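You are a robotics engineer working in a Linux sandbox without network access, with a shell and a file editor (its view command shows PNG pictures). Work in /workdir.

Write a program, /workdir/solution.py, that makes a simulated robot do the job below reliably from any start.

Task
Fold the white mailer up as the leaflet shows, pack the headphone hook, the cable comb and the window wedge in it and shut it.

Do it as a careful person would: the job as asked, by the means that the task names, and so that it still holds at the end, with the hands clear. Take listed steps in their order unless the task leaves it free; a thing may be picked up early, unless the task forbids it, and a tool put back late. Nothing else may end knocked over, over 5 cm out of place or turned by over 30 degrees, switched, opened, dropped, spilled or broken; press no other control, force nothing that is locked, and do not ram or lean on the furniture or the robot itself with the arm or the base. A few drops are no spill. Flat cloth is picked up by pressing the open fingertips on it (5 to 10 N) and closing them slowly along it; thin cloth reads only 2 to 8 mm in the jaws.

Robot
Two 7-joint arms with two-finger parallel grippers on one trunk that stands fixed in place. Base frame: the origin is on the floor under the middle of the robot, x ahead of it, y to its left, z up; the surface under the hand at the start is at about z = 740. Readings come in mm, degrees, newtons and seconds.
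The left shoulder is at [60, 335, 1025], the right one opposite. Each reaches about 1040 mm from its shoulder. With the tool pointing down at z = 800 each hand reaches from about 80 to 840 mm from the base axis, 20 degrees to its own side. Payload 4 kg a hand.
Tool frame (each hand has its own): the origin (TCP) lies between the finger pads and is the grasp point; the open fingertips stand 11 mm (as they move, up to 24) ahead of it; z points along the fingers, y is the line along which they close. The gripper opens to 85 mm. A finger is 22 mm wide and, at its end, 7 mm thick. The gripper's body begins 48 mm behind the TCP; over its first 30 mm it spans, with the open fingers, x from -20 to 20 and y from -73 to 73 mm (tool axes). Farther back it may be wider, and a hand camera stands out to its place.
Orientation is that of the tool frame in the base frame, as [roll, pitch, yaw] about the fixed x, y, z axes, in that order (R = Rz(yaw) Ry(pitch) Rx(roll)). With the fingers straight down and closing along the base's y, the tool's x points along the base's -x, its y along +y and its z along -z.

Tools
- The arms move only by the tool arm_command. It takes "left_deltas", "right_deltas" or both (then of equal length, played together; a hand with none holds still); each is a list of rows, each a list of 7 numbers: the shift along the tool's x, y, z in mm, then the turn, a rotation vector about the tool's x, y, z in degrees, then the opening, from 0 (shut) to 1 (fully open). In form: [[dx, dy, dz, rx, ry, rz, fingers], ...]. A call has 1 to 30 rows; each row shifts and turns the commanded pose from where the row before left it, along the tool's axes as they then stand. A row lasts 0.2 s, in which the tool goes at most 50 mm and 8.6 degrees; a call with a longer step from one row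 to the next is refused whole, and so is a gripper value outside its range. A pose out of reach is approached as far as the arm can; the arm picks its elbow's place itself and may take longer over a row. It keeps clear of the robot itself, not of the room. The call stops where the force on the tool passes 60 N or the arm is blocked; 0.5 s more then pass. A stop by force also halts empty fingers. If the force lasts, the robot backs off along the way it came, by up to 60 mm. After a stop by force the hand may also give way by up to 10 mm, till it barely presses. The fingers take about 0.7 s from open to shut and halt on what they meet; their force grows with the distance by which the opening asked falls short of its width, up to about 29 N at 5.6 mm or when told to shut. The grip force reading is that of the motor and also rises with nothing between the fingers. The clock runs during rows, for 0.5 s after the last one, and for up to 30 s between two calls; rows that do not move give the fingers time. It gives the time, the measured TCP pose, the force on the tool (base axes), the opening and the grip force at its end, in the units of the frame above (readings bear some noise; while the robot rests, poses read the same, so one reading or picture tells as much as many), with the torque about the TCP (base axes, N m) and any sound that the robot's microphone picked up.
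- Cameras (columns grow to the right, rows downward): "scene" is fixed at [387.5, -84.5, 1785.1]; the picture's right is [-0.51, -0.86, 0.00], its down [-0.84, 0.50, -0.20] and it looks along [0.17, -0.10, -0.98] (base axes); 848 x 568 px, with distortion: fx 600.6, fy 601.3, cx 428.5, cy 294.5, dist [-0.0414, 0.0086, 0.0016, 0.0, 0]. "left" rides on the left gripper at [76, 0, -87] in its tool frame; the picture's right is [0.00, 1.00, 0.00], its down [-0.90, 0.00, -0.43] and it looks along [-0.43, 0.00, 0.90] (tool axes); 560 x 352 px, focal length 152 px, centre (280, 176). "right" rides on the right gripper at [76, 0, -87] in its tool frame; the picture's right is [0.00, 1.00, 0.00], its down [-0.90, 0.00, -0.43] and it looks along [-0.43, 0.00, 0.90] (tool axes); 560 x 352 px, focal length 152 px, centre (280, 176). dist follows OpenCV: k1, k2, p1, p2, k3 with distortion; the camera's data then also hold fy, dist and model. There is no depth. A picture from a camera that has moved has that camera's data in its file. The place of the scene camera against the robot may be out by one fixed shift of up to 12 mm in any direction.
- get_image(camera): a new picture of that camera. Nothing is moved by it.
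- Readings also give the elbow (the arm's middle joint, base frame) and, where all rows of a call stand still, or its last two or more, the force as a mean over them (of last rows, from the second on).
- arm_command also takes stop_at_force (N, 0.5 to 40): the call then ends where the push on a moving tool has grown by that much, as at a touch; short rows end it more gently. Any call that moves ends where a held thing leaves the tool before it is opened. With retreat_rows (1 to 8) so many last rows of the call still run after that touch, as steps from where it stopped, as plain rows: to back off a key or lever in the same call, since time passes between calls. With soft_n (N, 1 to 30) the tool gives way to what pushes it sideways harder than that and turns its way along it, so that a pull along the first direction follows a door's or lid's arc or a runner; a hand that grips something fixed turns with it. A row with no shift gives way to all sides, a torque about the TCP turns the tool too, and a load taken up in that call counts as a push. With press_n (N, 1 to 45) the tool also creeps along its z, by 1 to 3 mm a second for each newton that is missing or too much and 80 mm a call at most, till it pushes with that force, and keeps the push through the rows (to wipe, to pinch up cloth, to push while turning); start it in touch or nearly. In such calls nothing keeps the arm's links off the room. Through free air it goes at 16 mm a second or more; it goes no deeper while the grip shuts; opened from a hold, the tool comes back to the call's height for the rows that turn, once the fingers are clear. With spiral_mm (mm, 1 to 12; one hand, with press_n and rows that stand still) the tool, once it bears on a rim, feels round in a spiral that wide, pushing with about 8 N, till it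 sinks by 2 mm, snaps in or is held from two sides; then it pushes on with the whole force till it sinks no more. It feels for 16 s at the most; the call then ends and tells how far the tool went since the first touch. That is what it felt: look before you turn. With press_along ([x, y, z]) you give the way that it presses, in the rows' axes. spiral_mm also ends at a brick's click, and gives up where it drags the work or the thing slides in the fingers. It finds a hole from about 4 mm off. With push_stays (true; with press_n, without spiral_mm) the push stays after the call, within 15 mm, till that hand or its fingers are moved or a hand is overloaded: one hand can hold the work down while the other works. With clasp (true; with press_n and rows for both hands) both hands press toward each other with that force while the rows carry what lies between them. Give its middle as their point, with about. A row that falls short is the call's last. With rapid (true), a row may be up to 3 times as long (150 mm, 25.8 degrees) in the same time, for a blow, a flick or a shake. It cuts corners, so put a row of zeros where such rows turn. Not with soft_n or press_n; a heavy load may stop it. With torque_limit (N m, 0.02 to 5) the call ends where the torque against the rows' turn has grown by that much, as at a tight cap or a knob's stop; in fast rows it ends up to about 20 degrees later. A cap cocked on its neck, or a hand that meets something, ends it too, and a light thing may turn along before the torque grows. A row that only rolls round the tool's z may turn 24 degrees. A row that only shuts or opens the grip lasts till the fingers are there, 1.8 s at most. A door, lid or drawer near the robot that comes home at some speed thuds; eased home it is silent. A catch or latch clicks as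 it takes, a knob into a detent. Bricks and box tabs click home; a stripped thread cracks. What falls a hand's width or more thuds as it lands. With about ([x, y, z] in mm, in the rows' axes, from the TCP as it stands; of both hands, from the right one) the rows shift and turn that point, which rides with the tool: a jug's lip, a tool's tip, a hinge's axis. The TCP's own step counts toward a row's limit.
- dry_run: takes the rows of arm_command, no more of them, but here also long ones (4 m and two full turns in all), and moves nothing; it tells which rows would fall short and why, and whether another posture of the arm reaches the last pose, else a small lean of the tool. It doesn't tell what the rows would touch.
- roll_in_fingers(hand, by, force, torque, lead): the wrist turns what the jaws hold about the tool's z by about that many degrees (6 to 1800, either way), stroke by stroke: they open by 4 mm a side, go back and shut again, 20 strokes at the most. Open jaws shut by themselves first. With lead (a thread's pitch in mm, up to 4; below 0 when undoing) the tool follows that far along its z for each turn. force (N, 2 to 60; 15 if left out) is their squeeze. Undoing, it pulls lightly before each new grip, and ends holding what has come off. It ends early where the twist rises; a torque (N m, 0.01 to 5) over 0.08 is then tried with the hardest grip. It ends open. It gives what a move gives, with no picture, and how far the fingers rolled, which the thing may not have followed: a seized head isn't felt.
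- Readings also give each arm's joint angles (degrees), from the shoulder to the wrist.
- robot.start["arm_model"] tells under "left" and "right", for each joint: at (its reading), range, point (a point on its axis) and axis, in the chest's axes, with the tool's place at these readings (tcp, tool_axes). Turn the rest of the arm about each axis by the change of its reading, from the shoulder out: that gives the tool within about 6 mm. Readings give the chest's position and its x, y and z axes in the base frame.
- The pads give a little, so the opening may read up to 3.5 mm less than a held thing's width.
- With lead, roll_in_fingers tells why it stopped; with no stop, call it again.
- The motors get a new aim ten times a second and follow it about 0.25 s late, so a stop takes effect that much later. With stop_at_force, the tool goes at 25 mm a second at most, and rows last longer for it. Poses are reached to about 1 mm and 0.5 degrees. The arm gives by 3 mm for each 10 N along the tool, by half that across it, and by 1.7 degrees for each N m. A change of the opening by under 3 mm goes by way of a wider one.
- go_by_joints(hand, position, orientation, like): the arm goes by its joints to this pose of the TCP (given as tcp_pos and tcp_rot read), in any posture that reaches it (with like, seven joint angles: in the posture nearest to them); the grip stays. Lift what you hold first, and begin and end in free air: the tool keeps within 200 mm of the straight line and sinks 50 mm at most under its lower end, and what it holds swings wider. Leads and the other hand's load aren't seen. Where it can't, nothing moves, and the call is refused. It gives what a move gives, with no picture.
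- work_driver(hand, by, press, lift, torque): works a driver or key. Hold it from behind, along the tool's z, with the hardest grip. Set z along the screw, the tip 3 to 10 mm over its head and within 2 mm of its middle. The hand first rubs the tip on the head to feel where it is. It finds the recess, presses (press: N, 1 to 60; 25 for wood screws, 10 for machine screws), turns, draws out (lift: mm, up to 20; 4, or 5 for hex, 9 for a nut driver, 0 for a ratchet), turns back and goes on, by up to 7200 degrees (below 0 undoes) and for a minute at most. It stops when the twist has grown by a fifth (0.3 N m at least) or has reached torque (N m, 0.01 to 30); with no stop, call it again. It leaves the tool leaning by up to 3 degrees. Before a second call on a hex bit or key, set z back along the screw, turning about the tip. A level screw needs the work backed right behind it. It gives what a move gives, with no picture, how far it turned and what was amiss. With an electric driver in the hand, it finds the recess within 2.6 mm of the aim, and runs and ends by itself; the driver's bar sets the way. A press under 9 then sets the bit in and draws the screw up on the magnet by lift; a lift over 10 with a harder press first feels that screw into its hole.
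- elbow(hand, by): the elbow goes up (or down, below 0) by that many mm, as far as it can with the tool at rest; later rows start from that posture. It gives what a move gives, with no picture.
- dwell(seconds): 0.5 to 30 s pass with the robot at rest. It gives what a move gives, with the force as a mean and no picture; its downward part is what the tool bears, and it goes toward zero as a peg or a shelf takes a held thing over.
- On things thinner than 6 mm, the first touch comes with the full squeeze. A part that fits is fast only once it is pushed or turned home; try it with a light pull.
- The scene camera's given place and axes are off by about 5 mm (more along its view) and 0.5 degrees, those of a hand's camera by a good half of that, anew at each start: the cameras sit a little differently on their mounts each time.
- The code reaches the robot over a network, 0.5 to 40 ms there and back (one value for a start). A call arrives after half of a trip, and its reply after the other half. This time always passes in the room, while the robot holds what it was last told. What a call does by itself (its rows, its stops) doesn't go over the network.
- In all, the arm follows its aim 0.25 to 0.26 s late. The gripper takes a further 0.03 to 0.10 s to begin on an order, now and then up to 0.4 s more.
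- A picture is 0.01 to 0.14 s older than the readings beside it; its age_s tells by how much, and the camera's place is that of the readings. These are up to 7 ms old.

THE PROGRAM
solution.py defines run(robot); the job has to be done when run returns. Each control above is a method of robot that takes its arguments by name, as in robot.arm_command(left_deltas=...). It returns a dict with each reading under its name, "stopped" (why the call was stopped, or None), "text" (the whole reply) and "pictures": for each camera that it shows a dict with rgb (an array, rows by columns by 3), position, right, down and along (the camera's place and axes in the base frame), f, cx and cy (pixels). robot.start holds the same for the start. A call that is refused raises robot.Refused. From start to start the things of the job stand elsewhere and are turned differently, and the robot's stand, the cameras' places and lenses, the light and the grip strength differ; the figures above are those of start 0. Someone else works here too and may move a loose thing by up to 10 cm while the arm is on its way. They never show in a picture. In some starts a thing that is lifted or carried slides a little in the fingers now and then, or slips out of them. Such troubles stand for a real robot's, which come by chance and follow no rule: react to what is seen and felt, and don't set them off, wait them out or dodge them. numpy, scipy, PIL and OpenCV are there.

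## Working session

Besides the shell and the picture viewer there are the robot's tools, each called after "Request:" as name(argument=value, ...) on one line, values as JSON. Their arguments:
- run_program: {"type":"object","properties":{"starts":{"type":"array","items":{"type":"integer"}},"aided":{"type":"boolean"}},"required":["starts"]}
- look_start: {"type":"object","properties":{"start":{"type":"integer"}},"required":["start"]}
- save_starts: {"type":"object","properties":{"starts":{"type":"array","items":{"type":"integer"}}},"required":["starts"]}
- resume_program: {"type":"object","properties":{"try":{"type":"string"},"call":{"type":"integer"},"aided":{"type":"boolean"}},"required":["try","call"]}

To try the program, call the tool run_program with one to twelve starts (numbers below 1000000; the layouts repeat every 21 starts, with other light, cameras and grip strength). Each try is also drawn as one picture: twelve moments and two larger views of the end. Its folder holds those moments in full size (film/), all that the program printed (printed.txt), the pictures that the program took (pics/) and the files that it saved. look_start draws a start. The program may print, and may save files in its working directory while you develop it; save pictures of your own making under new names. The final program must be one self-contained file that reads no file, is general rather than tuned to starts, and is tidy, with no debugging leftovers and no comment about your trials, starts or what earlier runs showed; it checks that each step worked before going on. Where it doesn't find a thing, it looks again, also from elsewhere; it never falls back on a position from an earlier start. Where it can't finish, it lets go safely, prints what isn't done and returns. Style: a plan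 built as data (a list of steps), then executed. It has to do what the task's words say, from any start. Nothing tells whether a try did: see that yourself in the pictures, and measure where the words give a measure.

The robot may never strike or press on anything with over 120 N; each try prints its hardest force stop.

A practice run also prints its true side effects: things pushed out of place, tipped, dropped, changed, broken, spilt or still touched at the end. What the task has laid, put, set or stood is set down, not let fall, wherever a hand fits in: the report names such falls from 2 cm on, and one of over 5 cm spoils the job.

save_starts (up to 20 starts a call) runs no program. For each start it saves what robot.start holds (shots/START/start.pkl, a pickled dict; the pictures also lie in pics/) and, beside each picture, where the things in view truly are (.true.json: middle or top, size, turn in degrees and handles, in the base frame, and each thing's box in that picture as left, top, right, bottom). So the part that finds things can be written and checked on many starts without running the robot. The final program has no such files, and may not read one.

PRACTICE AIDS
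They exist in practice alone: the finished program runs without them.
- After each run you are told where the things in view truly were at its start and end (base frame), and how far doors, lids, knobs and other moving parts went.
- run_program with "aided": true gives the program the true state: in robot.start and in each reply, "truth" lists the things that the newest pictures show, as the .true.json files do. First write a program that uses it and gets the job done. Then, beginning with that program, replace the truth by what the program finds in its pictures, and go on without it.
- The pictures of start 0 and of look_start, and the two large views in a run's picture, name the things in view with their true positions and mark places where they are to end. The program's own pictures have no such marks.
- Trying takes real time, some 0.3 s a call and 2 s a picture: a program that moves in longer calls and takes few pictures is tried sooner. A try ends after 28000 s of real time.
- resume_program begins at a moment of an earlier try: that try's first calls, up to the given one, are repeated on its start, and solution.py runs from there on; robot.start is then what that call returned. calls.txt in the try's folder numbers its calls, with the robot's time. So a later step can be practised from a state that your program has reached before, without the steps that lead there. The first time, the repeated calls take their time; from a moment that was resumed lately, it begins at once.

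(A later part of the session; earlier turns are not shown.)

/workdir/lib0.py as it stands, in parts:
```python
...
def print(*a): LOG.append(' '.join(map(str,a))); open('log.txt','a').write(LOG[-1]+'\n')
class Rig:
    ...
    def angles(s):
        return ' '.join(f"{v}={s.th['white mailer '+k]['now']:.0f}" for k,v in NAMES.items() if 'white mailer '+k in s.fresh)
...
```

View /workdir/start0/pics/000_scene.png

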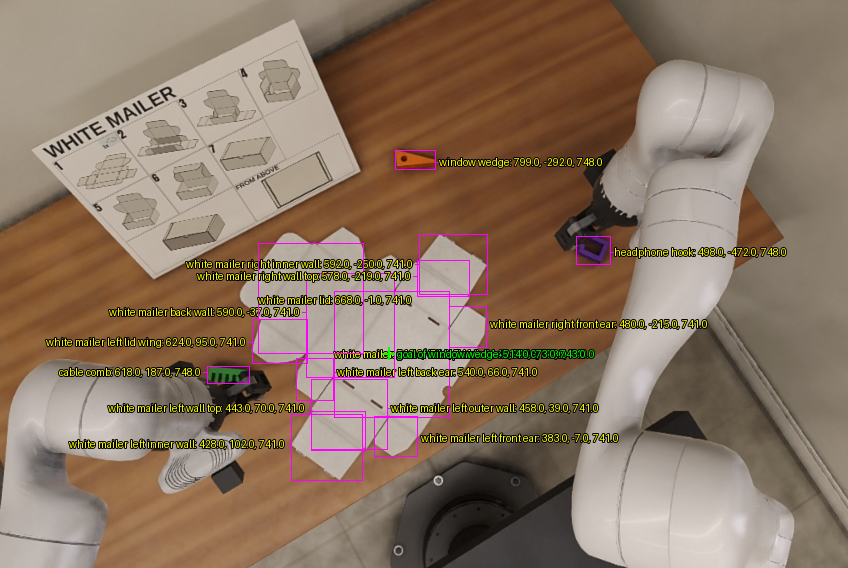

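View /workdir/tmp/blank_mean.png

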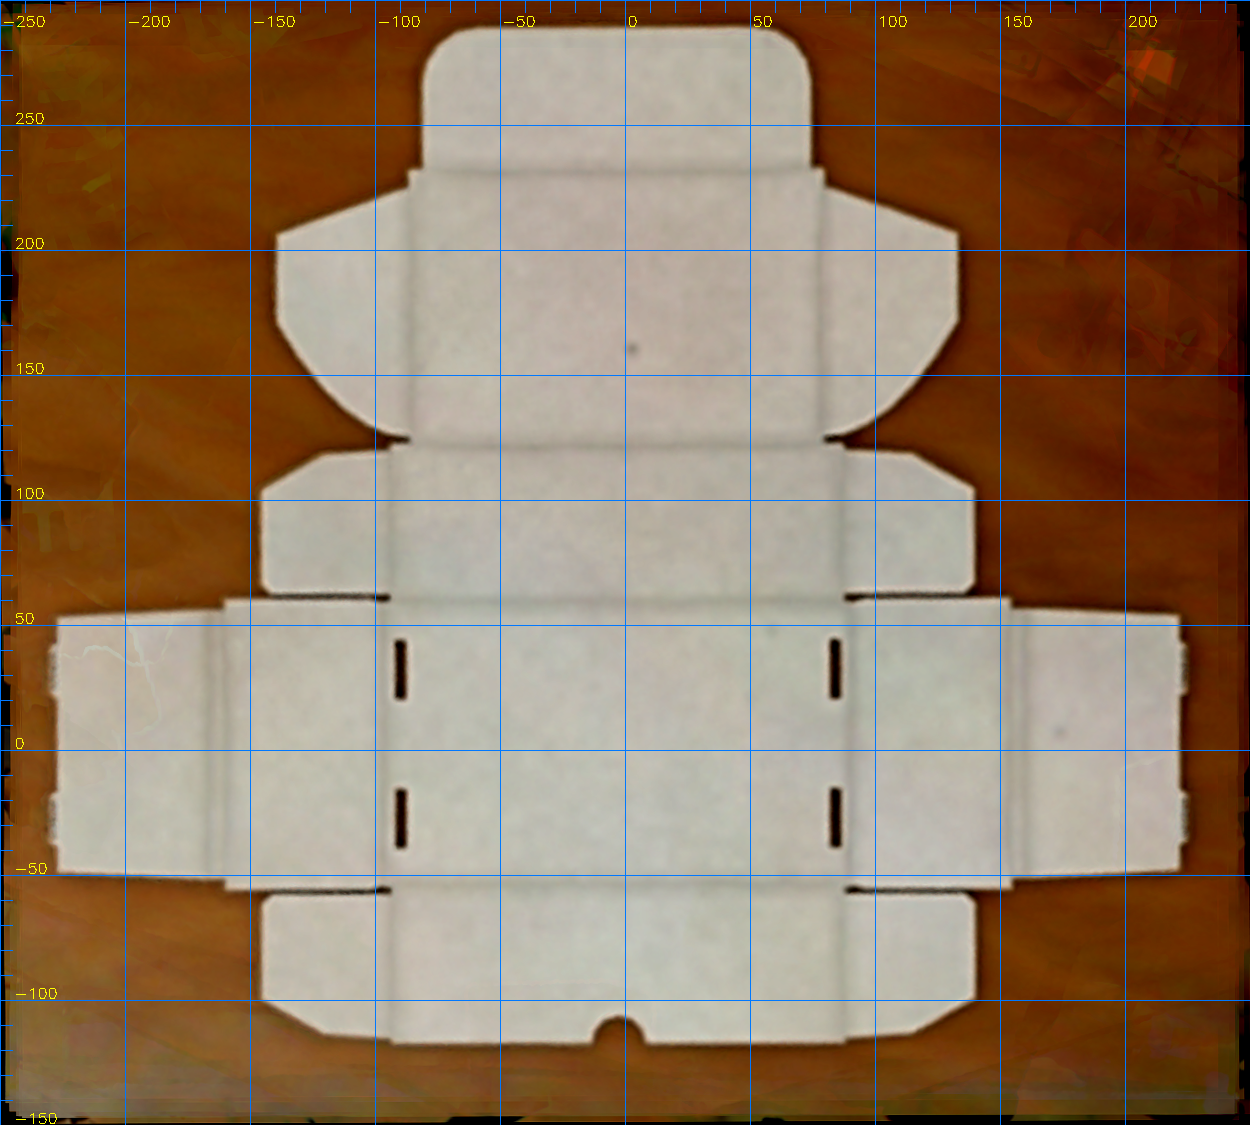

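View /workdir/tmp/leaf0.png

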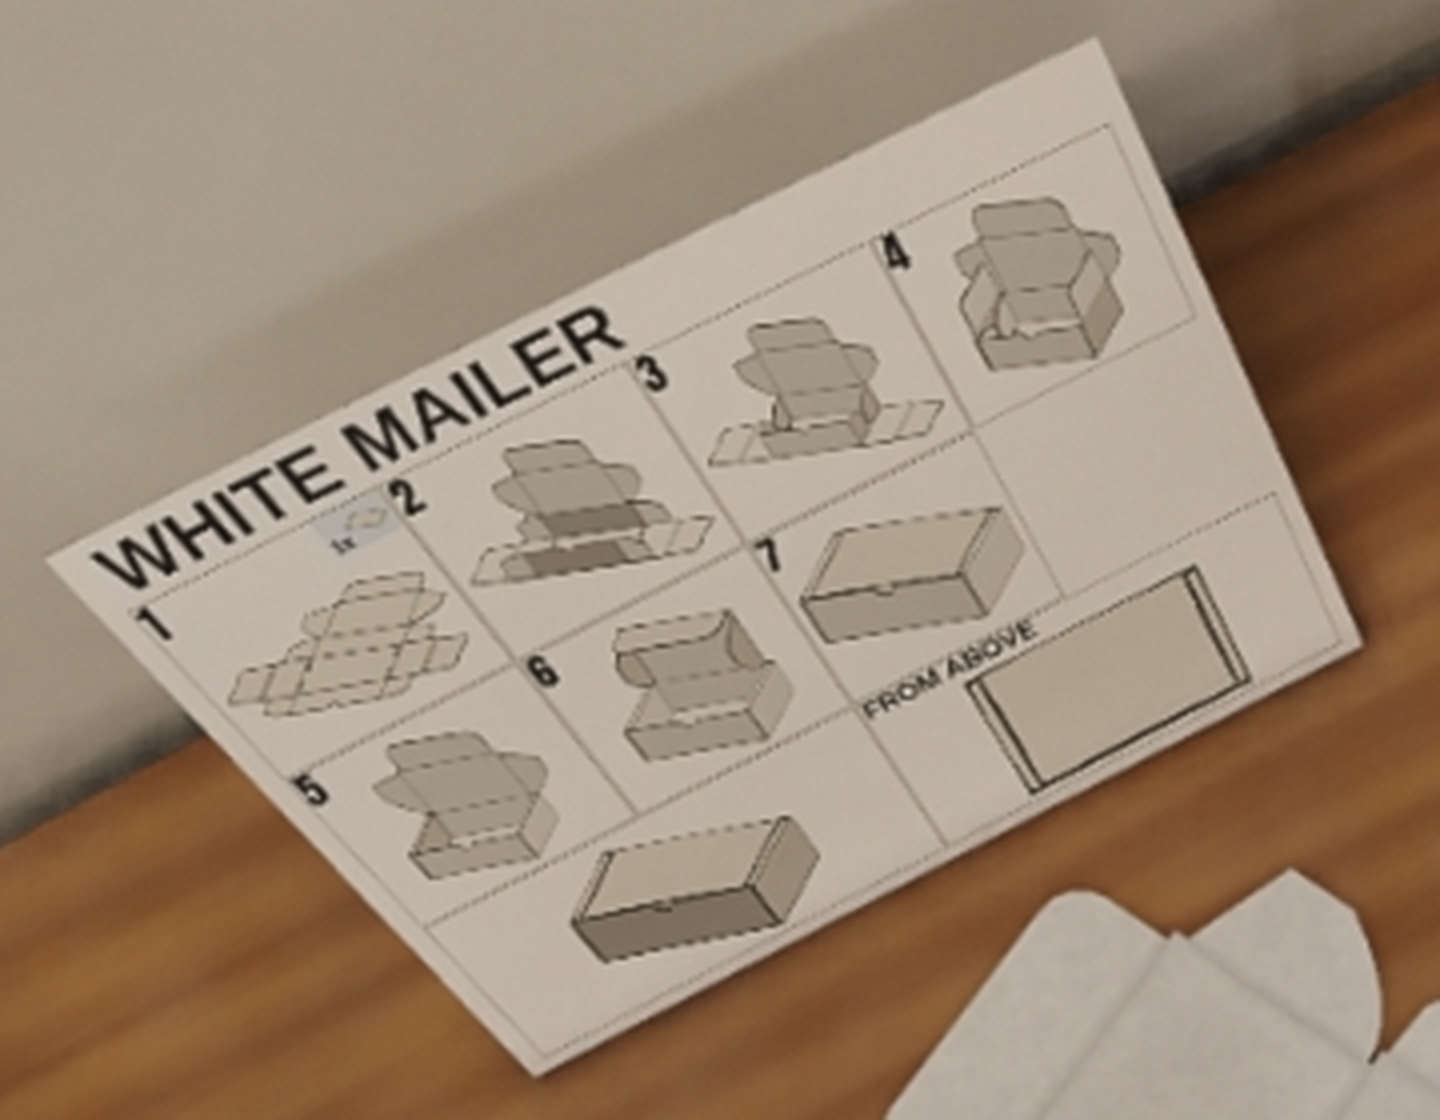

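```bash
cd /workdir; python3 - <<'E'
import json
d=json.load(open('shots/9/pics/000_scene.true.json'))
print({k:v for k,v in d.items() if k!='things'})
for t in d['things']: print({k:v for k,v in t.items() if k!='box'})
E
cat runs/015_start9/log.txt | cut -c1-220; cat runs/015_start9/calls.txt | cut -c1-120
```

```text
{'time_s': 0.0}
{'name': 'white mailer', 'centre': [506.0, 53.0, 741.0], 'size': [186.0, 113.0, 3.0], 'yaw': -90.0, 'tilt': 0, 'foot_top_z': [740.0, 743.0]}
{'name': 'headphone hook', 'centre': [598.0, -248.0, 748.0], 'size': [70.0, 40.0, 16.0], 'yaw': 156.0, 'tilt': 0, 'foot_top_z': [740.0, 756.0]}
{'name': 'white mailer inside', 'top': [510.0, 53.0, 743.0], 'size': [142.0, 86.0], 'yaw': -90.0}
{'name': 'cable comb', 'centre': [725.0, 258.0, 748.0], 'size': [68.0, 26.0, 16.0], 'yaw': -5.0, 'tilt': 0, 'foot_top_z': [740.0, 756.0]}
{'name': 'window wedge', 'centre': [635.0, -130.0, 748.0], 'size': [70.0, 32.0, 16.0], 'yaw': 28.0, 'tilt': 0, 'foot_top_z': [740.0, 756.0]}
{'name': 'white mailer left front ear', 'centre': [419.0, 168.0, 741.0], 'handles': [[423.0, 187.0, 741.0]], 'moves': 'turns', 'axis': [1.0, 0.01, 0.0], 'pivot': [417.0, 143.0, 741.0], 'now': -0.0, 'shut_open': [90.0, 0.0]}
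{'name': 'white mailer right inner wall', 'centre': [507.0, -141.0, 741.0], 'handles': [[507.0, -164.0, 741.0]], 'moves': 'turns', 'axis': [-1.0, -0.01, 0.0], 'pivot': [507.0, -110.0, 741.0], 'now': 0.0, 'shut_open': [90.0, 0.0]}
{'name': 'white mailer left outer wall', 'centre': [505.0, 178.0, 741.0], 'moves': 'turns', 'axis': [1.0, 0.01, 0.0], 'pivot': [506.0, 146.0, 741.0], 'now': -0.0, 'shut_open': [90.0, 0.0]}
{'name': 'white mailer front wall', 'centre': [418.0, 53.0, 741.0], 'moves': 'turns', 'axis': [-0.01, 1.0, 0.0], 'pivot': [450.0, 53.0, 741.0], 'now': 0.0, 'shut_open': [90.0, 0.0]}
{'name': 'white mailer left wall top', 'centre': [505.0, 213.0, 741.0], 'moves': 'turns', 'axis': [1.0, 0.01, 0.0], 'pivot': [505.0, 209.0, 741.0], 'now': 0.0, 'shut_open': [90.0, 0.0]}
{'name': 'white mailer right wall top', 'centre': [507.0, -107.0, 741.0], 'moves': 'turns', 'axis': [-1.0, -0.01, 0.0], 'pivot': [507.0, -103.0, 741.0], 'now': 0.0, 'shut_open': [90.0, 0.0]}
{'name': 'white mailer left inner wall', 'centre': [505.0, 247.0, 741.0], 'handles': [[505.0, 271.0, 741.0]], 'moves': 'turns', 'axis': [1.0, 0.01, 0.0], 'pivot': [505.0, 216.0, 741.0], 'now': 0.0, 'shut_open': [90.0, 0.0]}
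{'name': 'white mailer right outer wall', 'centre': [507.0, -72.0, 741.0], 'moves': 'turns', 'axis': [-1.0, -0.01, 0.0], 'pivot': [507.0, -40.0, 741.0], 'now': -0.0, 'shut_open': [90.0, 0.0]}
{'name': 'white mailer left back ear', 'centre': [592.0, 169.0, 741.0], 'handles': [[588.0, 188.0, 741.0]], 'moves': 'turns', 'axis': [1.0, 0.01, 0.0], 'pivot': [594.0, 144.0, 741.0], 'now': 0.0, 'shut_open': [90.0, 0.0]}
{'name': 'white mailer right front ear', 'centre': [420.0, -62.0, 741.0], 'handles': [[424.0, -82.0, 741.0]], 'moves': 'turns', 'axis': [-1.0, -0.01, 0.0], 'pivot': [418.0, -37.0, 741.0], 'now': -0.0, 'shut_open': [90.0, 0.0]}
{'name': 'white mailer back wall', 'centre': [594.0, 54.0, 741.0], 'moves': 'turns', 'axis': [0.01, -1.0, 0.0], 'pivot': [563.0, 53.0, 741.0], 'now': -0.0, 'shut_open': [90.0, 0.0]}
1  t=6.4 (6) | L tip[30.6 32.8 91.1] e[ 0.7 -2.1  1.1] F[-0.8 -0.5 -0.1] g43 | R tip[  32.8 -145.9   91.9] e[ 2.9 -0.9  1.9] F[-0.2 -0.3  0.6] g0
2  t=7.5 (3) | L tip[29.6 36.6 15.6] e[-0.4  1.6  1.6] F[0.7 0.7 0.4] g43 | R tip[  28.9 -137.7    5.2] e[-1.1  1.3 -0.2] F[ 0.5 -0.1 -0.5] g0
3 press t=9.7 (4) | L tip[30.  36.2  6.8] e[ 0.1  0.5 -7.9] F[-4.  -6.4 25.7] g44
4 table t=11.2 (3) | R tip[  28.5 -139.     0.4] e[-1.5  0.   6. ] F[-0.1  0.2 -0.2] g0 stopped in row 5 (
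5 edge t=13.2 (5) | R tip[  29.8 -127.9    0.5] e[-0.2 -8.8 -0.2] F[-0.8 -0.7 -0.2] g0 stopped in row 7 (
6 lean on t=14.1 (3) | R tip[  29.  -126.1    0.6] e[-1.4  1.5  0. ] F[ 0.7 -9.7  2.1] g0
7 arc t=16.8 (5) | R tip[ 28.9 -94.3  52.2] e[ 0.4 -1.2  0.8] F[-0.  -0.3  0. ] g0
8 LOOK arc F=9 | box [512.0, 52.0, 741.0] -90.0 0  unseen: TL,IL,IR,WL,T
9  t=18.3 (3) | R tip[  31.5 -139.9   10.8] e[1.4 0.3 0.5] F[-1.   0.3 -0.1] g0
10 LOOK released F=9 | box [512.0, 52.0, 741.0] -90.0 0  unseen: TL,IL,IR,WL,T
11 over t=22.4 (9) | R tip[ 27.9 -38.2  34.4] e[-2.  -1.1  1.4] F[ 0.9 -1.   3.5] g0
12 LOOK over F=129 | box [513.0, 52.0, 741.0] -90.0 0  unseen: TL,IL,IR,WL,T
13  t=24.6 (3) | R tip[ 29.1 -96.5  41.9] e[-0.8  0.5  0.7] F[ 0.2 -0.7 -0.2] g0
14 LOOK released F=65 | box [513.0, 52.0, 741.0] -90.0 0  unseen: TL,IL,IR,WL,T
15 over t=27.3 (4) | R tip[ 29.  -37.5  33.2] e[-0.9 -0.4  0.2] F[ 0.7 -2.2  2.7] g0
17 LOOK over F=131 | box [513.0, 52.0, 741.0] -90.0 0  unseen: TL,IL,IR,WL,T
18  t=55.0 (3) | R tip[ 29.8 -97.2  41.5] e[-0.1 -0.2  0.3] F[-0.4  0.4 -0.4] g0
19 LOOK released F=77 | box [513.0, 52.0, 741.0] -90.0 0  unseen: TL,IL,IR,WL,T
20 over t=58.1 (5) | R tip[ 29.4 -28.6  24.2] e[-0.8 -4.1  7.8] F[  6.6 -13.   16. ] g0
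21 LOOK over F=146 eFL=-23 eFR=-23 | box [513.0, 52.0, 741.0] -90.0 0  unseen: TL,IL,IR,WL,T
22  t=60.5 (4) | R tip[ 29.4 -84.   42.2] e[-0.7  0.2 -1.5] F[ 0.3 -0.2  0.5] g0
23 LOOK released F=82 eFL=-11 eFR=-11 | box [513.0, 52.0, 741.0] -90.0 0  unseen: TL,IL,IR,WL,T
24  t=61.5 (1) | L tip[26.8 26.7 23.2] e[ -4.7  -8.6 -93.6] F[-0.3 -1.4 -4.1] g42 | R tip[  27.3 -101.2   80.7] e[ -2.4  -2.2 -72.7] F[-1.7 -2.   1.9] g0 stopped in row 3 (left hand): the held thing left the tool; the co
26 LOOK done F=82 eFL=-11 eFR=-11 | box [512.0, 52.0, 742.0] -90.0 0  unseen: TL,IL,IR,WL,T
27  t=63.5 (2) | L tip[-8.3 36.4 45.6] e[184.7  44.  -77.6] F[ 7.7 32.8 -6. ] g62 | R tip[-8.2 34.3 97.6] e[  21.8 -270.8  -33.1] F[ -8.4 -32.1   5.3] g0 right hand out of reach, approached as far as the arm can: row 5 (
1 6.4 s arm_command
2 7.5 s arm_command
3 9.7 s arm_command
4 11.2 s arm_command
5 13.2 s arm_command
6 14.1 s arm_command
7 16.8 s arm_command
8 16.9 s get_image
9 18.3 s arm_command
10 18.3 s get_image
11 22.4 s arm_command
12 22.4 s get_image
13 24.6 s arm_command
14 24.6 s get_image
15 27.3 s arm_command
16 52.8 s dwell
17 52.8 s get_image
18 55.0 s arm_command
19 55.0 s get_image
20 58.1 s arm_command
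21 58.1 s get_image
22 60.5 s arm_command
23 60.5 s get_image
24 61.5 s arm_command
25 61.6 s get_image
26 61.6 s get_image
27 63.5 s arm_command
```

```bash
cd /workdir; mkdir -p old src; mv e?.py lib0.py old/
cat > src/geo.py <<'E'
import numpy as np
import cv2
from scipy.spatial.transform import Rotation as Rot

# ---------------------------------------------------------------- geometry
# The mailer's own frame: u to its right, v toward the lid, z up from the table.
U, V, Z = np.eye(3)
CARD = 3.0


def vec(*a):
    return np.array(a, float)


def sin(a):
    return np.sin(np.radians(a))


def cos(a):
    return np.cos(np.radians(a))


def unit(v):
    return np.asarray(v, float) / np.linalg.norm(v)


def rot(axis, degrees):
    return Rot.from_rotvec(unit(axis) * np.radians(degrees)).as_matrix()


def span(a, b, step):
    return np.linspace(a, b, max(2, int(np.ceil(abs(b - a) / step)) + 1))


def down(camera, lean_u=0.0, lean_v=0.0):
    """Tool axes: fingers down, camera toward `camera`, wrist leaning by so many degrees along u and v."""
    x = unit(camera)
    axes = np.stack([x, np.cross(-Z, x), -Z], 1)
    return rot(-U, lean_v) @ rot(V, lean_u) @ axes


def both_halves(half):
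    return half + [(-u, v) for u, v in half[::-1]]


def panel_table():
    """name: (parent, flat direction away from the crease, distance of the crease, flat outline)."""
    table = {
        'floor': (None, V, 0, both_halves([(93.2, -56.4), (93.2, 56.4)])),
        'front': ('floor', -V, 56.4, both_halves([(0, -109.4), (7, -112.4), (10, -119.4), (90, -119.4), (90, -56.4)])),
        'back': ('floor', V, 56.4, both_halves([(90, 56.4), (90, 119.4)])),
        'lid': ('back', V, 119.4, both_halves([(82, 119.4), (82, 228.7)])),
        'tuck': ('lid', V, 228.7, both_halves([(77.5, 228.7), (77.5, 263), (74.5, 274.5), (66, 283), (54.5, 286)])),
    }
    ear = [(90, 59), (138, 59), (142, 63), (142, 102), (118, 116.4), (90, 118.4)]
    wing = [(82, 122.5), (93, 125), (103, 130.5), (113, 138.5), (123, 150.5), (136, 169.5), (136, 203.5), (82, 222.5)]
    for side, s in (('R', 1), ('L', -1)):
        for name, parent, crease, outline in (
                ('front ear', 'front', 90, [(u, -v) for u, v in ear]),
                ('back ear', 'back', 90, ear),
                ('outer', 'floor', 93.2, [(93.2, -58), (156.2, -58), (156.2, 58), (93.2, 58)]),
                ('top', 'outer ' + side, 156.2, [(156.2, -54), (163.1, -54), (163.1, 54), (156.2, 54)]),
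                ('inner', 'top ' + side, 163.1, [(163.1, -54), (224.5, -51), (224.5, 51), (163.1, 54)]),
                ('wing', 'lid', 82, wing)):
            table[f'{name} {side}'] = (parent, s * U, crease, [(s * u, v) for u, v in outline])
    return {k: (p, out, d, np.array(o, float)) for k, (p, out, d, o) in table.items()}


PANELS = panel_table()


def placements(angles):
    """For each panel the rotation and shift that carry its flat points to where the angles put them."""
    placed = {'floor': (np.eye(3), np.zeros(3))}
    for name, (parent, out, crease, _) in PANELS.items():
        if parent:
            turn, pivot = rot(np.cross(out, Z), angles.get(name, 0.0)), out * crease + Z * CARD / 2
            R, t = placed[parent]
            placed[name] = (R @ turn, R @ (pivot - turn @ pivot) + t)
    return placed


def spot(angles, panel, u, v, z=0.0):
    """Where the point (u, v, z) of the flat blank is; z = 0 is the face that ends up outside."""
    R, t = placements(angles)[panel]
    return R @ vec(u, v, z) + t


def tip_ahead(gap):
    """How far the fingertips stand ahead of the TCP at this opening (mm)."""
    return np.sqrt(57.5 ** 2 - (gap / 2 - 5.7) ** 2) - 33.0
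E
cat > src/coll.py <<'E'
"""offline clearance model (development only)"""
from geo import *
from scipy.spatial import cKDTree
def boxpts(x,y,d,st=4):
    g=[np.linspace(a,b,max(2,int(abs(b-a)/st)+1)) for a,b in (x,y,d)]
    P=np.stack(np.meshgrid(*g,indexing='ij'),-1)
    m=np.zeros(P.shape[:3],bool); m[[0,-1]]=1; m[:,[0,-1]]=1; m[:,:,[0,-1]]=1
    return P[m]
_c={}
def cloud(gap):
    """points in tool axes about the middle of the fingertips; returns (pts,label)"""
    gap=round(gap)
    if gap in _c: return _c[gap]
    h=gap/2; k=tip_ahead(0)-tip_ahead(gap); parts=[]
    kn=62+11*min(1,gap/60)
    for s in (1,-1):
        parts.append(('pad',boxpts((-11,11),(s*h,s*(h+6.5)),(0,19),3)))
        for d in np.arange(20,96-k,3):
            y=np.interp(d,[20,47,56,85-k*1.5,95-k],[h+14,h+31,max(h+32,38.5),kn,kn-8]); x=11 if d<40 else 19.5
            parts.append(('link',boxpts((-x,x),(s*(h if d<45 else max(0,h-(d-45)*1.2)),s*y),(d,d+.01))))
    parts.append(('palm',boxpts((-19.5,19.5),(-20,20),(72-k,88-k))))
    a=np.radians(np.arange(0,360,8))
    for d in np.arange(88,330,6):
        r=39 if d<160 else 46
        parts.append(('base',np.stack([r*np.cos(a),(r+3*(d<120))*np.sin(a),a*0+d-k],1)))
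    parts.append(('cam',boxpts((61,100),(-22,22),(100-k,135-k))))
    P=np.concatenate([p for _,p in parts])*[1,1,-1]; L=np.concatenate([[n]*len(p) for n,p in parts])
    _c[gap]=(P,L); return _c[gap]
def hand(tip,R,gap=0):
    P,L=cloud(gap); return P@R.T+tip,L
def panel_dist(P,name,pl):
    R,t=pl[name]; Q=(P-t)@R; o=PANELS[name][3]; a=o; b=np.roll(o,-1,0); q=Q[:,None,:2]
    e=b-a; f=np.clip(((q-a)*e).sum(-1)/np.maximum((e*e).sum(-1),1e-9),0,1); d=np.linalg.norm(q-a-f[...,None]*e,axis=-1).min(1)
    cr=((a[:,1]>q[...,1])!=(b[:,1]>q[...,1]))&(q[...,0]<a[:,0]+(q[...,1]-a[:,1])*e[:,0]/np.where(e[:,1]==0,1,e[:,1]))
    d[cr.sum(1)%2==1]=0
    return np.hypot(d,np.maximum(0,np.abs(Q[:,2]-1.5)-1.5))
def clear(ang,tip,R,gap=0,other=None,lim=12,skip=()):
    P,L=hand(tip,R,gap); pl=placements(ang); out=[]
    for n in PANELS:
        d=panel_dist(P,n,pl)
        for part in ('pad','link','palm','base','cam'):
            if (n,part) in skip or n in skip: continue
            m=d[L==part].min()
            if m<lim: out.append(f'{n}/{part}:{m:.0f}')
    i=np.argmin(np.where(L=='pad',99,P[:,2]))
    if P[i,2]<lim: out.append(f'table/{L[i]}:{P[i,2]:.0f}')
    if other is not None:
        Q,M=hand(*other); d,j=cKDTree(Q).query(P); i=d.argmin(); out.append(f'HAND {L[i]}-{M[j[i]]}:{d[i]:.0f}')
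    return ' '.join(out)
E
cat > solution.py <<'E'
import time
def run(robot):
    t=time.time()
    robot.dwell(seconds=20)
    t1=time.time()
    robot.get_image(camera='scene'); t2=time.time(); robot.get_image(camera='left')
    open('log.txt','w').write(str((t,t1,t2,time.time())))
E
```

```text
(no output)
```

Request:
run_program(starts=[9,12,14,8], aided=true)

```text
start 9: the program ran to its end; ended at 21 s after 3 calls; force stops 0; side effects: none; picture: runs/016_start9/film.png
truly, at the start (base frame, mm): white mailer middle [506.0, 53.0, 741.0], turned -90.0 degrees; headphone hook middle [598.0, -248.0, 748.0], turned 156.0 degrees; white mailer inside top [510.0, 53.0, 743.0], turned -90.0 degrees; cable comb middle [725.0, 258.0, 748.0], turned -5.0 degrees; window wedge middle [635.0, -130.0, 748.0], turned 28.0 degrees; white mailer left front ear middle [419.0, 168.0, 741.0], turned to -0.0 degrees (shut 90.0, open 0.0); white mailer right inner wall middle [507.0, -141.0, 741.0], turned to 0.0 degrees (shut 90.0, open 0.0); white mailer left outer wall middle [505.0, 178.0, 741.0], turned to -0.0 degrees (shut 90.0, open 0.0); white mailer front wall middle [418.0, 53.0, 741.0], turned to 0.0 degrees (shut 90.0, open 0.0); white mailer left wall top middle [505.0, 213.0, 741.0], turned to 0.0 degrees (shut 90.0, open 0.0); white mailer right wall top middle [507.0, -107.0, 741.0], turned to 0.0 degrees (shut 90.0, open 0.0); white mailer left inner wall middle [505.0, 247.0, 741.0], turned to 0.0 degrees (shut 90.0, open 0.0); white mailer right outer wall middle [507.0, -72.0, 741.0], turned to -0.0 degrees (shut 90.0, open 0.0); white mailer left back ear middle [592.0, 169.0, 741.0], turned to 0.0 degrees (shut 90.0, open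 0.0); white mailer right front ear middle [420.0, -62.0, 741.0], turned to -0.0 degrees (shut 90.0, open 0.0); white mailer back wall middle [594.0, 54.0, 741.0], turned to -0.0 degrees (shut 90.0, open 0.0)
truly, at the end (base frame, mm): white mailer middle [506.0, 53.0, 741.0], turned -90.0 degrees; headphone hook middle [598.0, -248.0, 748.0], turned 156.0 degrees; white mailer inside top [510.0, 53.0, 743.0], turned -90.0 degrees; cable comb middle [725.0, 258.0, 748.0], turned -5.0 degrees; window wedge middle [635.0, -130.0, 748.0], turned 28.0 degrees; white mailer left front ear middle [419.0, 168.0, 741.0], turned to -0.0 degrees (shut 90.0, open 0.0); white mailer right inner wall middle [507.0, -141.0, 741.0], turned to 0.0 degrees (shut 90.0, open 0.0); white mailer left outer wall middle [505.0, 178.0, 741.0], turned to -0.0 degrees (shut 90.0, open 0.0); white mailer front wall middle [418.0, 53.0, 741.0], turned to 0.0 degrees (shut 90.0, open 0.0); white mailer left wall top middle [505.0, 213.0, 741.0], turned to 0.0 degrees (shut 90.0, open 0.0); white mailer right wall top middle [507.0, -107.0, 741.0], turned to 0.0 degrees (shut 90.0, open 0.0); white mailer left inner wall middle [505.0, 247.0, 741.0], turned to 0.0 degrees (shut 90.0, open 0.0); white mailer right outer wall middle [507.0, -72.0, 741.0], turned to -0.0 degrees (shut 90.0, open 0.0); white mailer left back ear middle [592.0, 169.0, 741.0], turned to 0.0 degrees (shut 90.0, open 0.0); white mailer right front ear middle [420.0, -62.0, 741.0], turned to -0.0 degrees (shut 90.0, open 0.0); white mailer back wall middle [594.0, 54.0, 741.0], turned to -0.0 degrees (shut 90.0, open 0.0)
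truly, parts that move: white mailer left front ear turns from 90 (shut) to 0 (open) degrees: -0 at the start, -0 to -0 on the way, -0 at the end; white mailer right inner wall turns from 90 (shut) to 0 (open) degrees: 0 at the start, 0 to 0 on the way, 0 at the end; white mailer left outer wall turns from 90 (shut) to 0 (open) degrees: -0 at the start, -0 to -0 on the way, -0 at the end; white mailer front wall turns from 90 (shut) to 0 (open) degrees: 0 at the start, 0 to 0 on the way, 0 at the end; white mailer left wall top turns from 90 (shut) to 0 (open) degrees: 0 at the start, 0 to 0 on the way, 0 at the end; white mailer right wall top turns from 90 (shut) to 0 (open) degrees: 0 at the start, 0 to 0 on the way, 0 at the end; white mailer left inner wall turns from 90 (shut) to 0 (open) degrees: 0 at the start, 0 to 0 on the way, 0 at the end; white mailer right outer wall turns from 90 (shut) to 0 (open) degrees: -0 at the start, -0 to -0 on the way, -0 at the end

start 12: the program ran to its end; ended at 21 s after 3 calls; force stops 0; side effects: none; picture: runs/016_start12/film.png
truly, at the start (base frame, mm): white mailer middle [428.0, -5.0, 741.0], turned -81.0 degrees; headphone hook middle [621.0, -182.0, 748.0], turned 178.0 degrees; white mailer inside top [432.0, -4.0, 743.0], turned -81.0 degrees; cable comb middle [664.0, 193.0, 748.0], turned -92.0 degrees; window wedge middle [427.0, -323.0, 748.0], turned 177.0 degrees; white mailer left back ear middle [496.0, 122.0, 741.0], turned to 0.0 degrees (shut 90.0, open 0.0); white mailer left lid wing middle [585.0, 125.0, 741.0], turned to 0.0 degrees (shut 90.0, open 0.0); white mailer left wall top middle [404.0, 153.0, 741.0], turned to 0.0 degrees (shut 90.0, open 0.0); white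 mailer left outer wall middle [409.0, 118.0, 741.0], turned to -0.0 degrees (shut 90.0, open 0.0); white mailer left inner wall middle [399.0, 187.0, 741.0], turned to 0.0 degrees (shut 90.0, open 0.0); white mailer back wall middle [515.0, 8.0, 741.0], turned to -0.0 degrees (shut 90.0, open 0.0); white mailer lid middle [601.0, 21.0, 741.0], turned to -0.0 degrees (shut 90.0, open 0.0); white mailer right inner wall middle [457.0, -197.0, 741.0], turned to 0.0 degrees (shut 90.0, open 0.0); white mailer right wall top middle [452.0, -163.0, 741.0], turned to 0.0 degrees (shut 90.0, open 0.0); white mailer tuck flap middle [682.0, 34.0, 741.0], turned to -0.0 degrees (shut 90.0, open 0.0); white mailer left front ear middle [325.0, 96.0, 741.0], turned to -0.0 degrees (shut 90.0, open 0.0)
truly, at the end (base frame, mm): white mailer middle [428.0, -5.0, 741.0], turned -81.0 degrees; headphone hook middle [621.0, -182.0, 748.0], turned 178.0 degrees; white mailer inside top [432.0, -4.0, 743.0], turned -81.0 degrees; cable comb middle [664.0, 193.0, 748.0], turned -92.0 degrees; window wedge middle [427.0, -323.0, 748.0], turned 177.0 degrees; white mailer left back ear middle [496.0, 122.0, 741.0], turned to 0.0 degrees (shut 90.0, open 0.0); white mailer left lid wing middle [585.0, 125.0, 741.0], turned to 0.0 degrees (shut 90.0, open 0.0); white mailer left wall top middle [404.0, 153.0, 741.0], turned to 0.0 degrees (shut 90.0, open 0.0); white mailer left outer wall middle [409.0, 118.0, 741.0], turned to -0.0 degrees (shut 90.0, open 0.0); white mailer left inner wall middle [399.0, 187.0, 741.0], turned to 0.0 degrees (shut 90.0, open 0.0); white mailer back wall middle [515.0, 8.0, 741.0], turned to -0.0 degrees (shut 90.0, open 0.0); white mailer lid middle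 [601.0, 21.0, 741.0], turned to -0.0 degrees (shut 90.0, open 0.0); white mailer right inner wall middle [457.0, -197.0, 741.0], turned to 0.0 degrees (shut 90.0, open 0.0); white mailer right wall top middle [452.0, -163.0, 741.0], turned to 0.0 degrees (shut 90.0, open 0.0); white mailer tuck flap middle [682.0, 34.0, 741.0], turned to -0.0 degrees (shut 90.0, open 0.0); white mailer left front ear middle [325.0, 96.0, 741.0], turned to -0.0 degrees (shut 90.0, open 0.0)
truly, parts that move: white mailer left back ear turns from 90 (shut) to 0 (open) degrees: 0 at the start, 0 to 0 on the way, 0 at the end; white mailer left lid wing turns from 90 (shut) to 0 (open) degrees: 0 at the start, 0 to 0 on the way, 0 at the end; white mailer left wall top turns from 90 (shut) to 0 (open) degrees: 0 at the start, 0 to 0 on the way, 0 at the end; white mailer left outer wall turns from 90 (shut) to 0 (open) degrees: -0 at the start, -0 to -0 on the way, -0 at the end; white mailer left inner wall turns from 90 (shut) to 0 (open) degrees: 0 at the start, 0 to 0 on the way, 0 at the end; white mailer back wall turns from 90 (shut) to 0 (open) degrees: -0 at the start, -0 to -0 on the way, -0 at the end; white mailer lid turns from 90 (shut) to 0 (open) degrees: -0 at the start, -0 to -0 on the way, -0 at the end; white mailer right inner wall turns from 90 (shut) to 0 (open) degrees: 0 at the start, 0 to 0 on the way, 0 at the end

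start 14: the program ran to its end; ended at 21 s after 3 calls; force stops 0; side effects: none; picture: runs/016_start14/film.png
truly, at the start (base frame, mm): white mailer middle [574.0, -22.0, 741.0], turned -93.0 degrees; headphone hook middle [887.0, -226.0, 748.0], turned 110.0 degrees; white mailer inside top [578.0, -23.0, 743.0], turned -93.0 degrees; cable comb middle [852.0, 176.0, 748.0], turned -141.0 degrees; window wedge middle [709.0, -256.0, 748.0], turned -105.0 degrees; white mailer right inner wall middle [564.0, -216.0, 741.0], turned to 0.0 degrees (shut 90.0, open 0.0); white mailer right wall top middle [566.0, -182.0, 741.0], turned to 0.0 degrees (shut 90.0, open 0.0); white mailer left inner wall middle [585.0, 171.0, 741.0], turned to 0.0 degrees (shut 90.0, open 0.0); white mailer left wall top middle [583.0, 137.0, 741.0], turned to 0.0 degrees (shut 90.0, open 0.0); white mailer left front ear middle [494.0, 97.0, 741.0], turned to -0.0 degrees (shut 90.0, open 0.0); white mailer left outer wall middle [581.0, 102.0, 741.0], turned to -0.0 degrees (shut 90.0, open 0.0); white mailer right outer wall middle [567.0, -147.0, 741.0], turned to -0.0 degrees (shut 90.0, open 0.0); white mailer right front ear middle [481.0, -132.0, 741.0], turned to -0.0 degrees (shut 90.0, open 0.0); white mailer right back ear middle [655.0, -142.0, 741.0], turned to 0.0 degrees (shut 90.0, open 0.0); white mailer left back ear middle [667.0, 88.0, 741.0], turned to 0.0 degrees (shut 90.0, open 0.0); white mailer front wall middle [487.0, -18.0, 741.0], turned to -0.0 degrees (shut 90.0, open 0.0)
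truly, at the end (base frame, mm): white mailer middle [574.0, -22.0, 741.0], turned -93.0 degrees; headphone hook middle [887.0, -226.0, 748.0], turned 110.0 degrees; white mailer inside top [578.0, -23.0, 743.0], turned -93.0 degrees; cable comb middle [852.0, 176.0, 748.0], turned -141.0 degrees; window wedge middle [709.0, -256.0, 748.0], turned -105.0 degrees; white mailer right inner wall middle [564.0, -216.0, 741.0], turned to 0.0 degrees (shut 90.0, open 0.0); white mailer right wall top middle [566.0, -182.0, 741.0], turned to 0.0 degrees (shut 90.0, open 0.0); white mailer left inner wall middle [585.0, 171.0, 741.0], turned to 0.0 degrees (shut 90.0, open 0.0); white mailer left wall top middle [583.0, 137.0, 741.0], turned to 0.0 degrees (shut 90.0, open 0.0); white mailer left front ear middle [494.0, 97.0, 741.0], turned to -0.0 degrees (shut 90.0, open 0.0); white mailer left outer wall middle [581.0, 102.0, 741.0], turned to -0.0 degrees (shut 90.0, open 0.0); white mailer right outer wall middle [567.0, -147.0, 741.0], turned to -0.0 degrees (shut 90.0, open 0.0); white mailer right front ear middle [481.0, -132.0, 741.0], turned to -0.0 degrees (shut 90.0, open 0.0); white mailer right back ear middle [655.0, -142.0, 741.0], turned to 0.0 degrees (shut 90.0, open 0.0); white mailer left back ear middle [667.0, 88.0, 741.0], turned to 0.0 degrees (shut 90.0, open 0.0); white mailer front wall middle [487.0, -18.0, 741.0], turned to -0.0 degrees (shut 90.0, open 0.0)
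truly, parts that move: white mailer right inner wall turns from 90 (shut) to 0 (open) degrees: 0 at the start, 0 to 0 on the way, 0 at the end; white mailer right wall top turns from 90 (shut) to 0 (open) degrees: 0 at the start, 0 to 0 on the way, 0 at the end; white mailer left inner wall turns from 90 (shut) to 0 (open) degrees: 0 at the start, 0 to 0 on the way, 0 at the end; white mailer left wall top turns from 90 (shut) to 0 (open) degrees: 0 at the start, 0 to 0 on the way, 0 at the end; white mailer left front ear turns from 90 (shut) to 0 (open) degrees: -0 at the start, -0 to -0 on the way, -0 at the end; white mailer left outer wall turns from 90 (shut) to 0 (open) degrees: -0 at the start, -0 to -0 on the way, -0 at the end; white mailer right outer wall turns from 90 (shut) to 0 (open) degrees: -0 at the start, -0 to -0 on the way, -0 at the end; white mailer right front ear turns from 90 (shut) to 0 (open) degrees: -0 at the start, -0 to -0 on the way, -0 at the end

start 8: the program ran to its end; ended at 21 s after 3 calls; force stops 0; side effects: none; picture: runs/016_start8/film.png
truly, at the start (base frame, mm): white mailer middle [634.0, 8.0, 741.0], turned 74.0 degrees; headphone hook middle [572.0, -291.0, 748.0], turned -46.0 degrees; white mailer inside top [631.0, 9.0, 743.0], turned 74.0 degrees; cable comb middle [572.0, 311.0, 748.0], turned 18.0 degrees; window wedge middle [713.0, -199.0, 748.0], turned 47.0 degrees; white mailer right lid wing middle [496.0, 158.0, 741.0], turned to 0.0 degrees (shut 90.0, open 0.0); white mailer right back ear middle [583.0, 143.0, 741.0], turned to 0.0 degrees (shut 90.0, open 0.0); white mailer left inner wall middle [580.0, -178.0, 741.0], turned to 0.0 degrees (shut 90.0, open 0.0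); white mailer left wall top middle [590.0, -145.0, 741.0], turned to 0.0 degrees (shut 90.0, open 0.0); white mailer lid middle [467.0, 57.0, 741.0], turned to -0.0 degrees (shut 90.0, open 0.0); white mailer left back ear middle [519.0, -78.0, 741.0], turned to 0.0 degrees (shut 90.0, open 0.0); white mailer tuck flap middle [388.0, 80.0, 741.0], turned to -0.0 degrees (shut 90.0, open 0.0); white mailer left outer wall middle [599.0, -112.0, 741.0], turned to -0.0 degrees (shut 90.0, open 0.0); white mailer right wall top middle [679.0, 162.0, 741.0], turned to 0.0 degrees (shut 90.0, open 0.0); white mailer back wall middle [550.0, 33.0, 741.0], turned to -0.0 degrees (shut 90.0, open 0.0); white mailer right outer wall middle [669.0, 128.0, 741.0], turned to -0.0 degrees (shut 90.0, open 0.0)
truly, at the end (base frame, mm): white mailer middle [634.0, 8.0, 741.0], turned 74.0 degrees; headphone hook middle [572.0, -291.0, 748.0], turned -46.0 degrees; white mailer inside top [631.0, 9.0, 743.0], turned 74.0 degrees; cable comb middle [572.0, 311.0, 748.0], turned 18.0 degrees; window wedge middle [713.0, -199.0, 748.0], turned 47.0 degrees; white mailer right lid wing middle [496.0, 158.0, 741.0], turned to 0.0 degrees (shut 90.0, open 0.0); white mailer right back ear middle [583.0, 143.0, 741.0], turned to 0.0 degrees (shut 90.0, open 0.0); white mailer left inner wall middle [580.0, -178.0, 741.0], turned to 0.0 degrees (shut 90.0, open 0.0); white mailer left wall top middle [590.0, -145.0, 741.0], turned to 0.0 degrees (shut 90.0, open 0.0); white mailer lid middle [467.0, 57.0, 741.0], turned to -0.0 degrees (shut 90.0, open 0.0); white mailer left back ear middle [519.0, -78.0, 741.0], turned to 0.0 degrees (shut 90.0, open 0.0); white mailer tuck flap middle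 [388.0, 80.0, 741.0], turned to -0.0 degrees (shut 90.0, open 0.0); white mailer left outer wall middle [599.0, -112.0, 741.0], turned to -0.0 degrees (shut 90.0, open 0.0); white mailer right wall top middle [679.0, 162.0, 741.0], turned to 0.0 degrees (shut 90.0, open 0.0); white mailer back wall middle [550.0, 33.0, 741.0], turned to -0.0 degrees (shut 90.0, open 0.0); white mailer right outer wall middle [669.0, 128.0, 741.0], turned to -0.0 degrees (shut 90.0, open 0.0)
truly, parts that move: white mailer right lid wing turns from 90 (shut) to 0 (open) degrees: 0 at the start, 0 to 0 on the way, 0 at the end; white mailer right back ear turns from 90 (shut) to 0 (open) degrees: 0 at the start, 0 to 0 on the way, 0 at the end; white mailer left inner wall turns from 90 (shut) to 0 (open) degrees: 0 at the start, 0 to 0 on the way, 0 at the end; white mailer left wall top turns from 90 (shut) to 0 (open) degrees: 0 at the start, 0 to 0 on the way, 0 at the end; white mailer lid turns from 90 (shut) to 0 (open) degrees: -0 at the start, -0 to -0 on the way, -0 at the end; white mailer left back ear turns from 90 (shut) to 0 (open) degrees: 0 at the start, 0 to 0 on the way, 0 at the end; white mailer tuck flap turns from 90 (shut) to 0 (open) degrees: -0 at the start, -0 to -0 on the way, -0 at the end; white mailer left outer wall turns from 90 (shut) to 0 (open) degrees: -0 at the start, -0 to -0 on the way, -0 at the end
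```

```bash
cd /workdir; for d in $(ls -d runs/* | tail -4); do echo $d; cat $d/log.txt; echo; done
```

```text
runs/016_start12
(1797945206.9522636, 1797945220.6612175, 1797945223.2497206, 1797945223.8831944)
runs/016_start14
(1797945210.5638227, 1797945225.6191897, 1797945228.144129, 1797945228.6936986)
runs/016_start8
(1797945208.1168053, 1797945221.8488274, 1797945224.7897232, 1797945225.3439236)
runs/016_start9
(1797945208.8525333, 1797945224.733323, 1797945227.1816669, 1797945227.7088263)
```

```bash
cd /workdir; cat > tmp/rect.py <<'E'
import json,pickle,numpy as np,cv2
def proj(cam,P):
    P=np.asarray(P,float)-np.asarray(cam['position'])
    x=P@cam['right']/(P@cam['along']); y=P@cam['down']/(P@cam['along'])
    if 'dist' in cam:
        k1,k2,p1,p2,k3=cam['dist']; r2=x*x+y*y; k=1+k1*r2+k2*r2**2+k3*r2**3
        x,y=x*k+2*p1*x*y+p2*(r2+2*x*x), y*k+p1*(r2+2*y*y)+2*p2*x*y
    return np.stack([cam['cx']+cam['f']*x,cam['cy']+cam.get('fy',cam['f'])*y],-1)
ims=[]
for i in range(21):
    st=pickle.load(open(f'shots/{i}/start.pkl','rb')); cam=st['pictures']['scene']
    x,y=np.meshgrid(np.arange(1100,200,-3),np.arange(500,-500,-3),indexing='ij')
    p=proj(cam,np.stack([x,y,x*0+740],-1)).astype(np.float32)
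    im=cv2.remap(cam['rgb'],p[...,0],p[...,1],cv2.INTER_AREA)
    for X in range(300,1100,100): cv2.line(im,(0,(1100-X)//3),(14,(1100-X)//3),(0,255,255),1)
    cv2.putText(im,str(i),(20,20),0,0.7,(255,255,0),2); ims.append(im)
ims+= [ims[0]*0]*3
cv2.imwrite('tmp/rect.png',np.vstack([np.hstack(ims[r*6:r*6+6]) for r in range(4)])[...,::-1])
E
python3 tmp/rect.py
```

```text
(no output)
```

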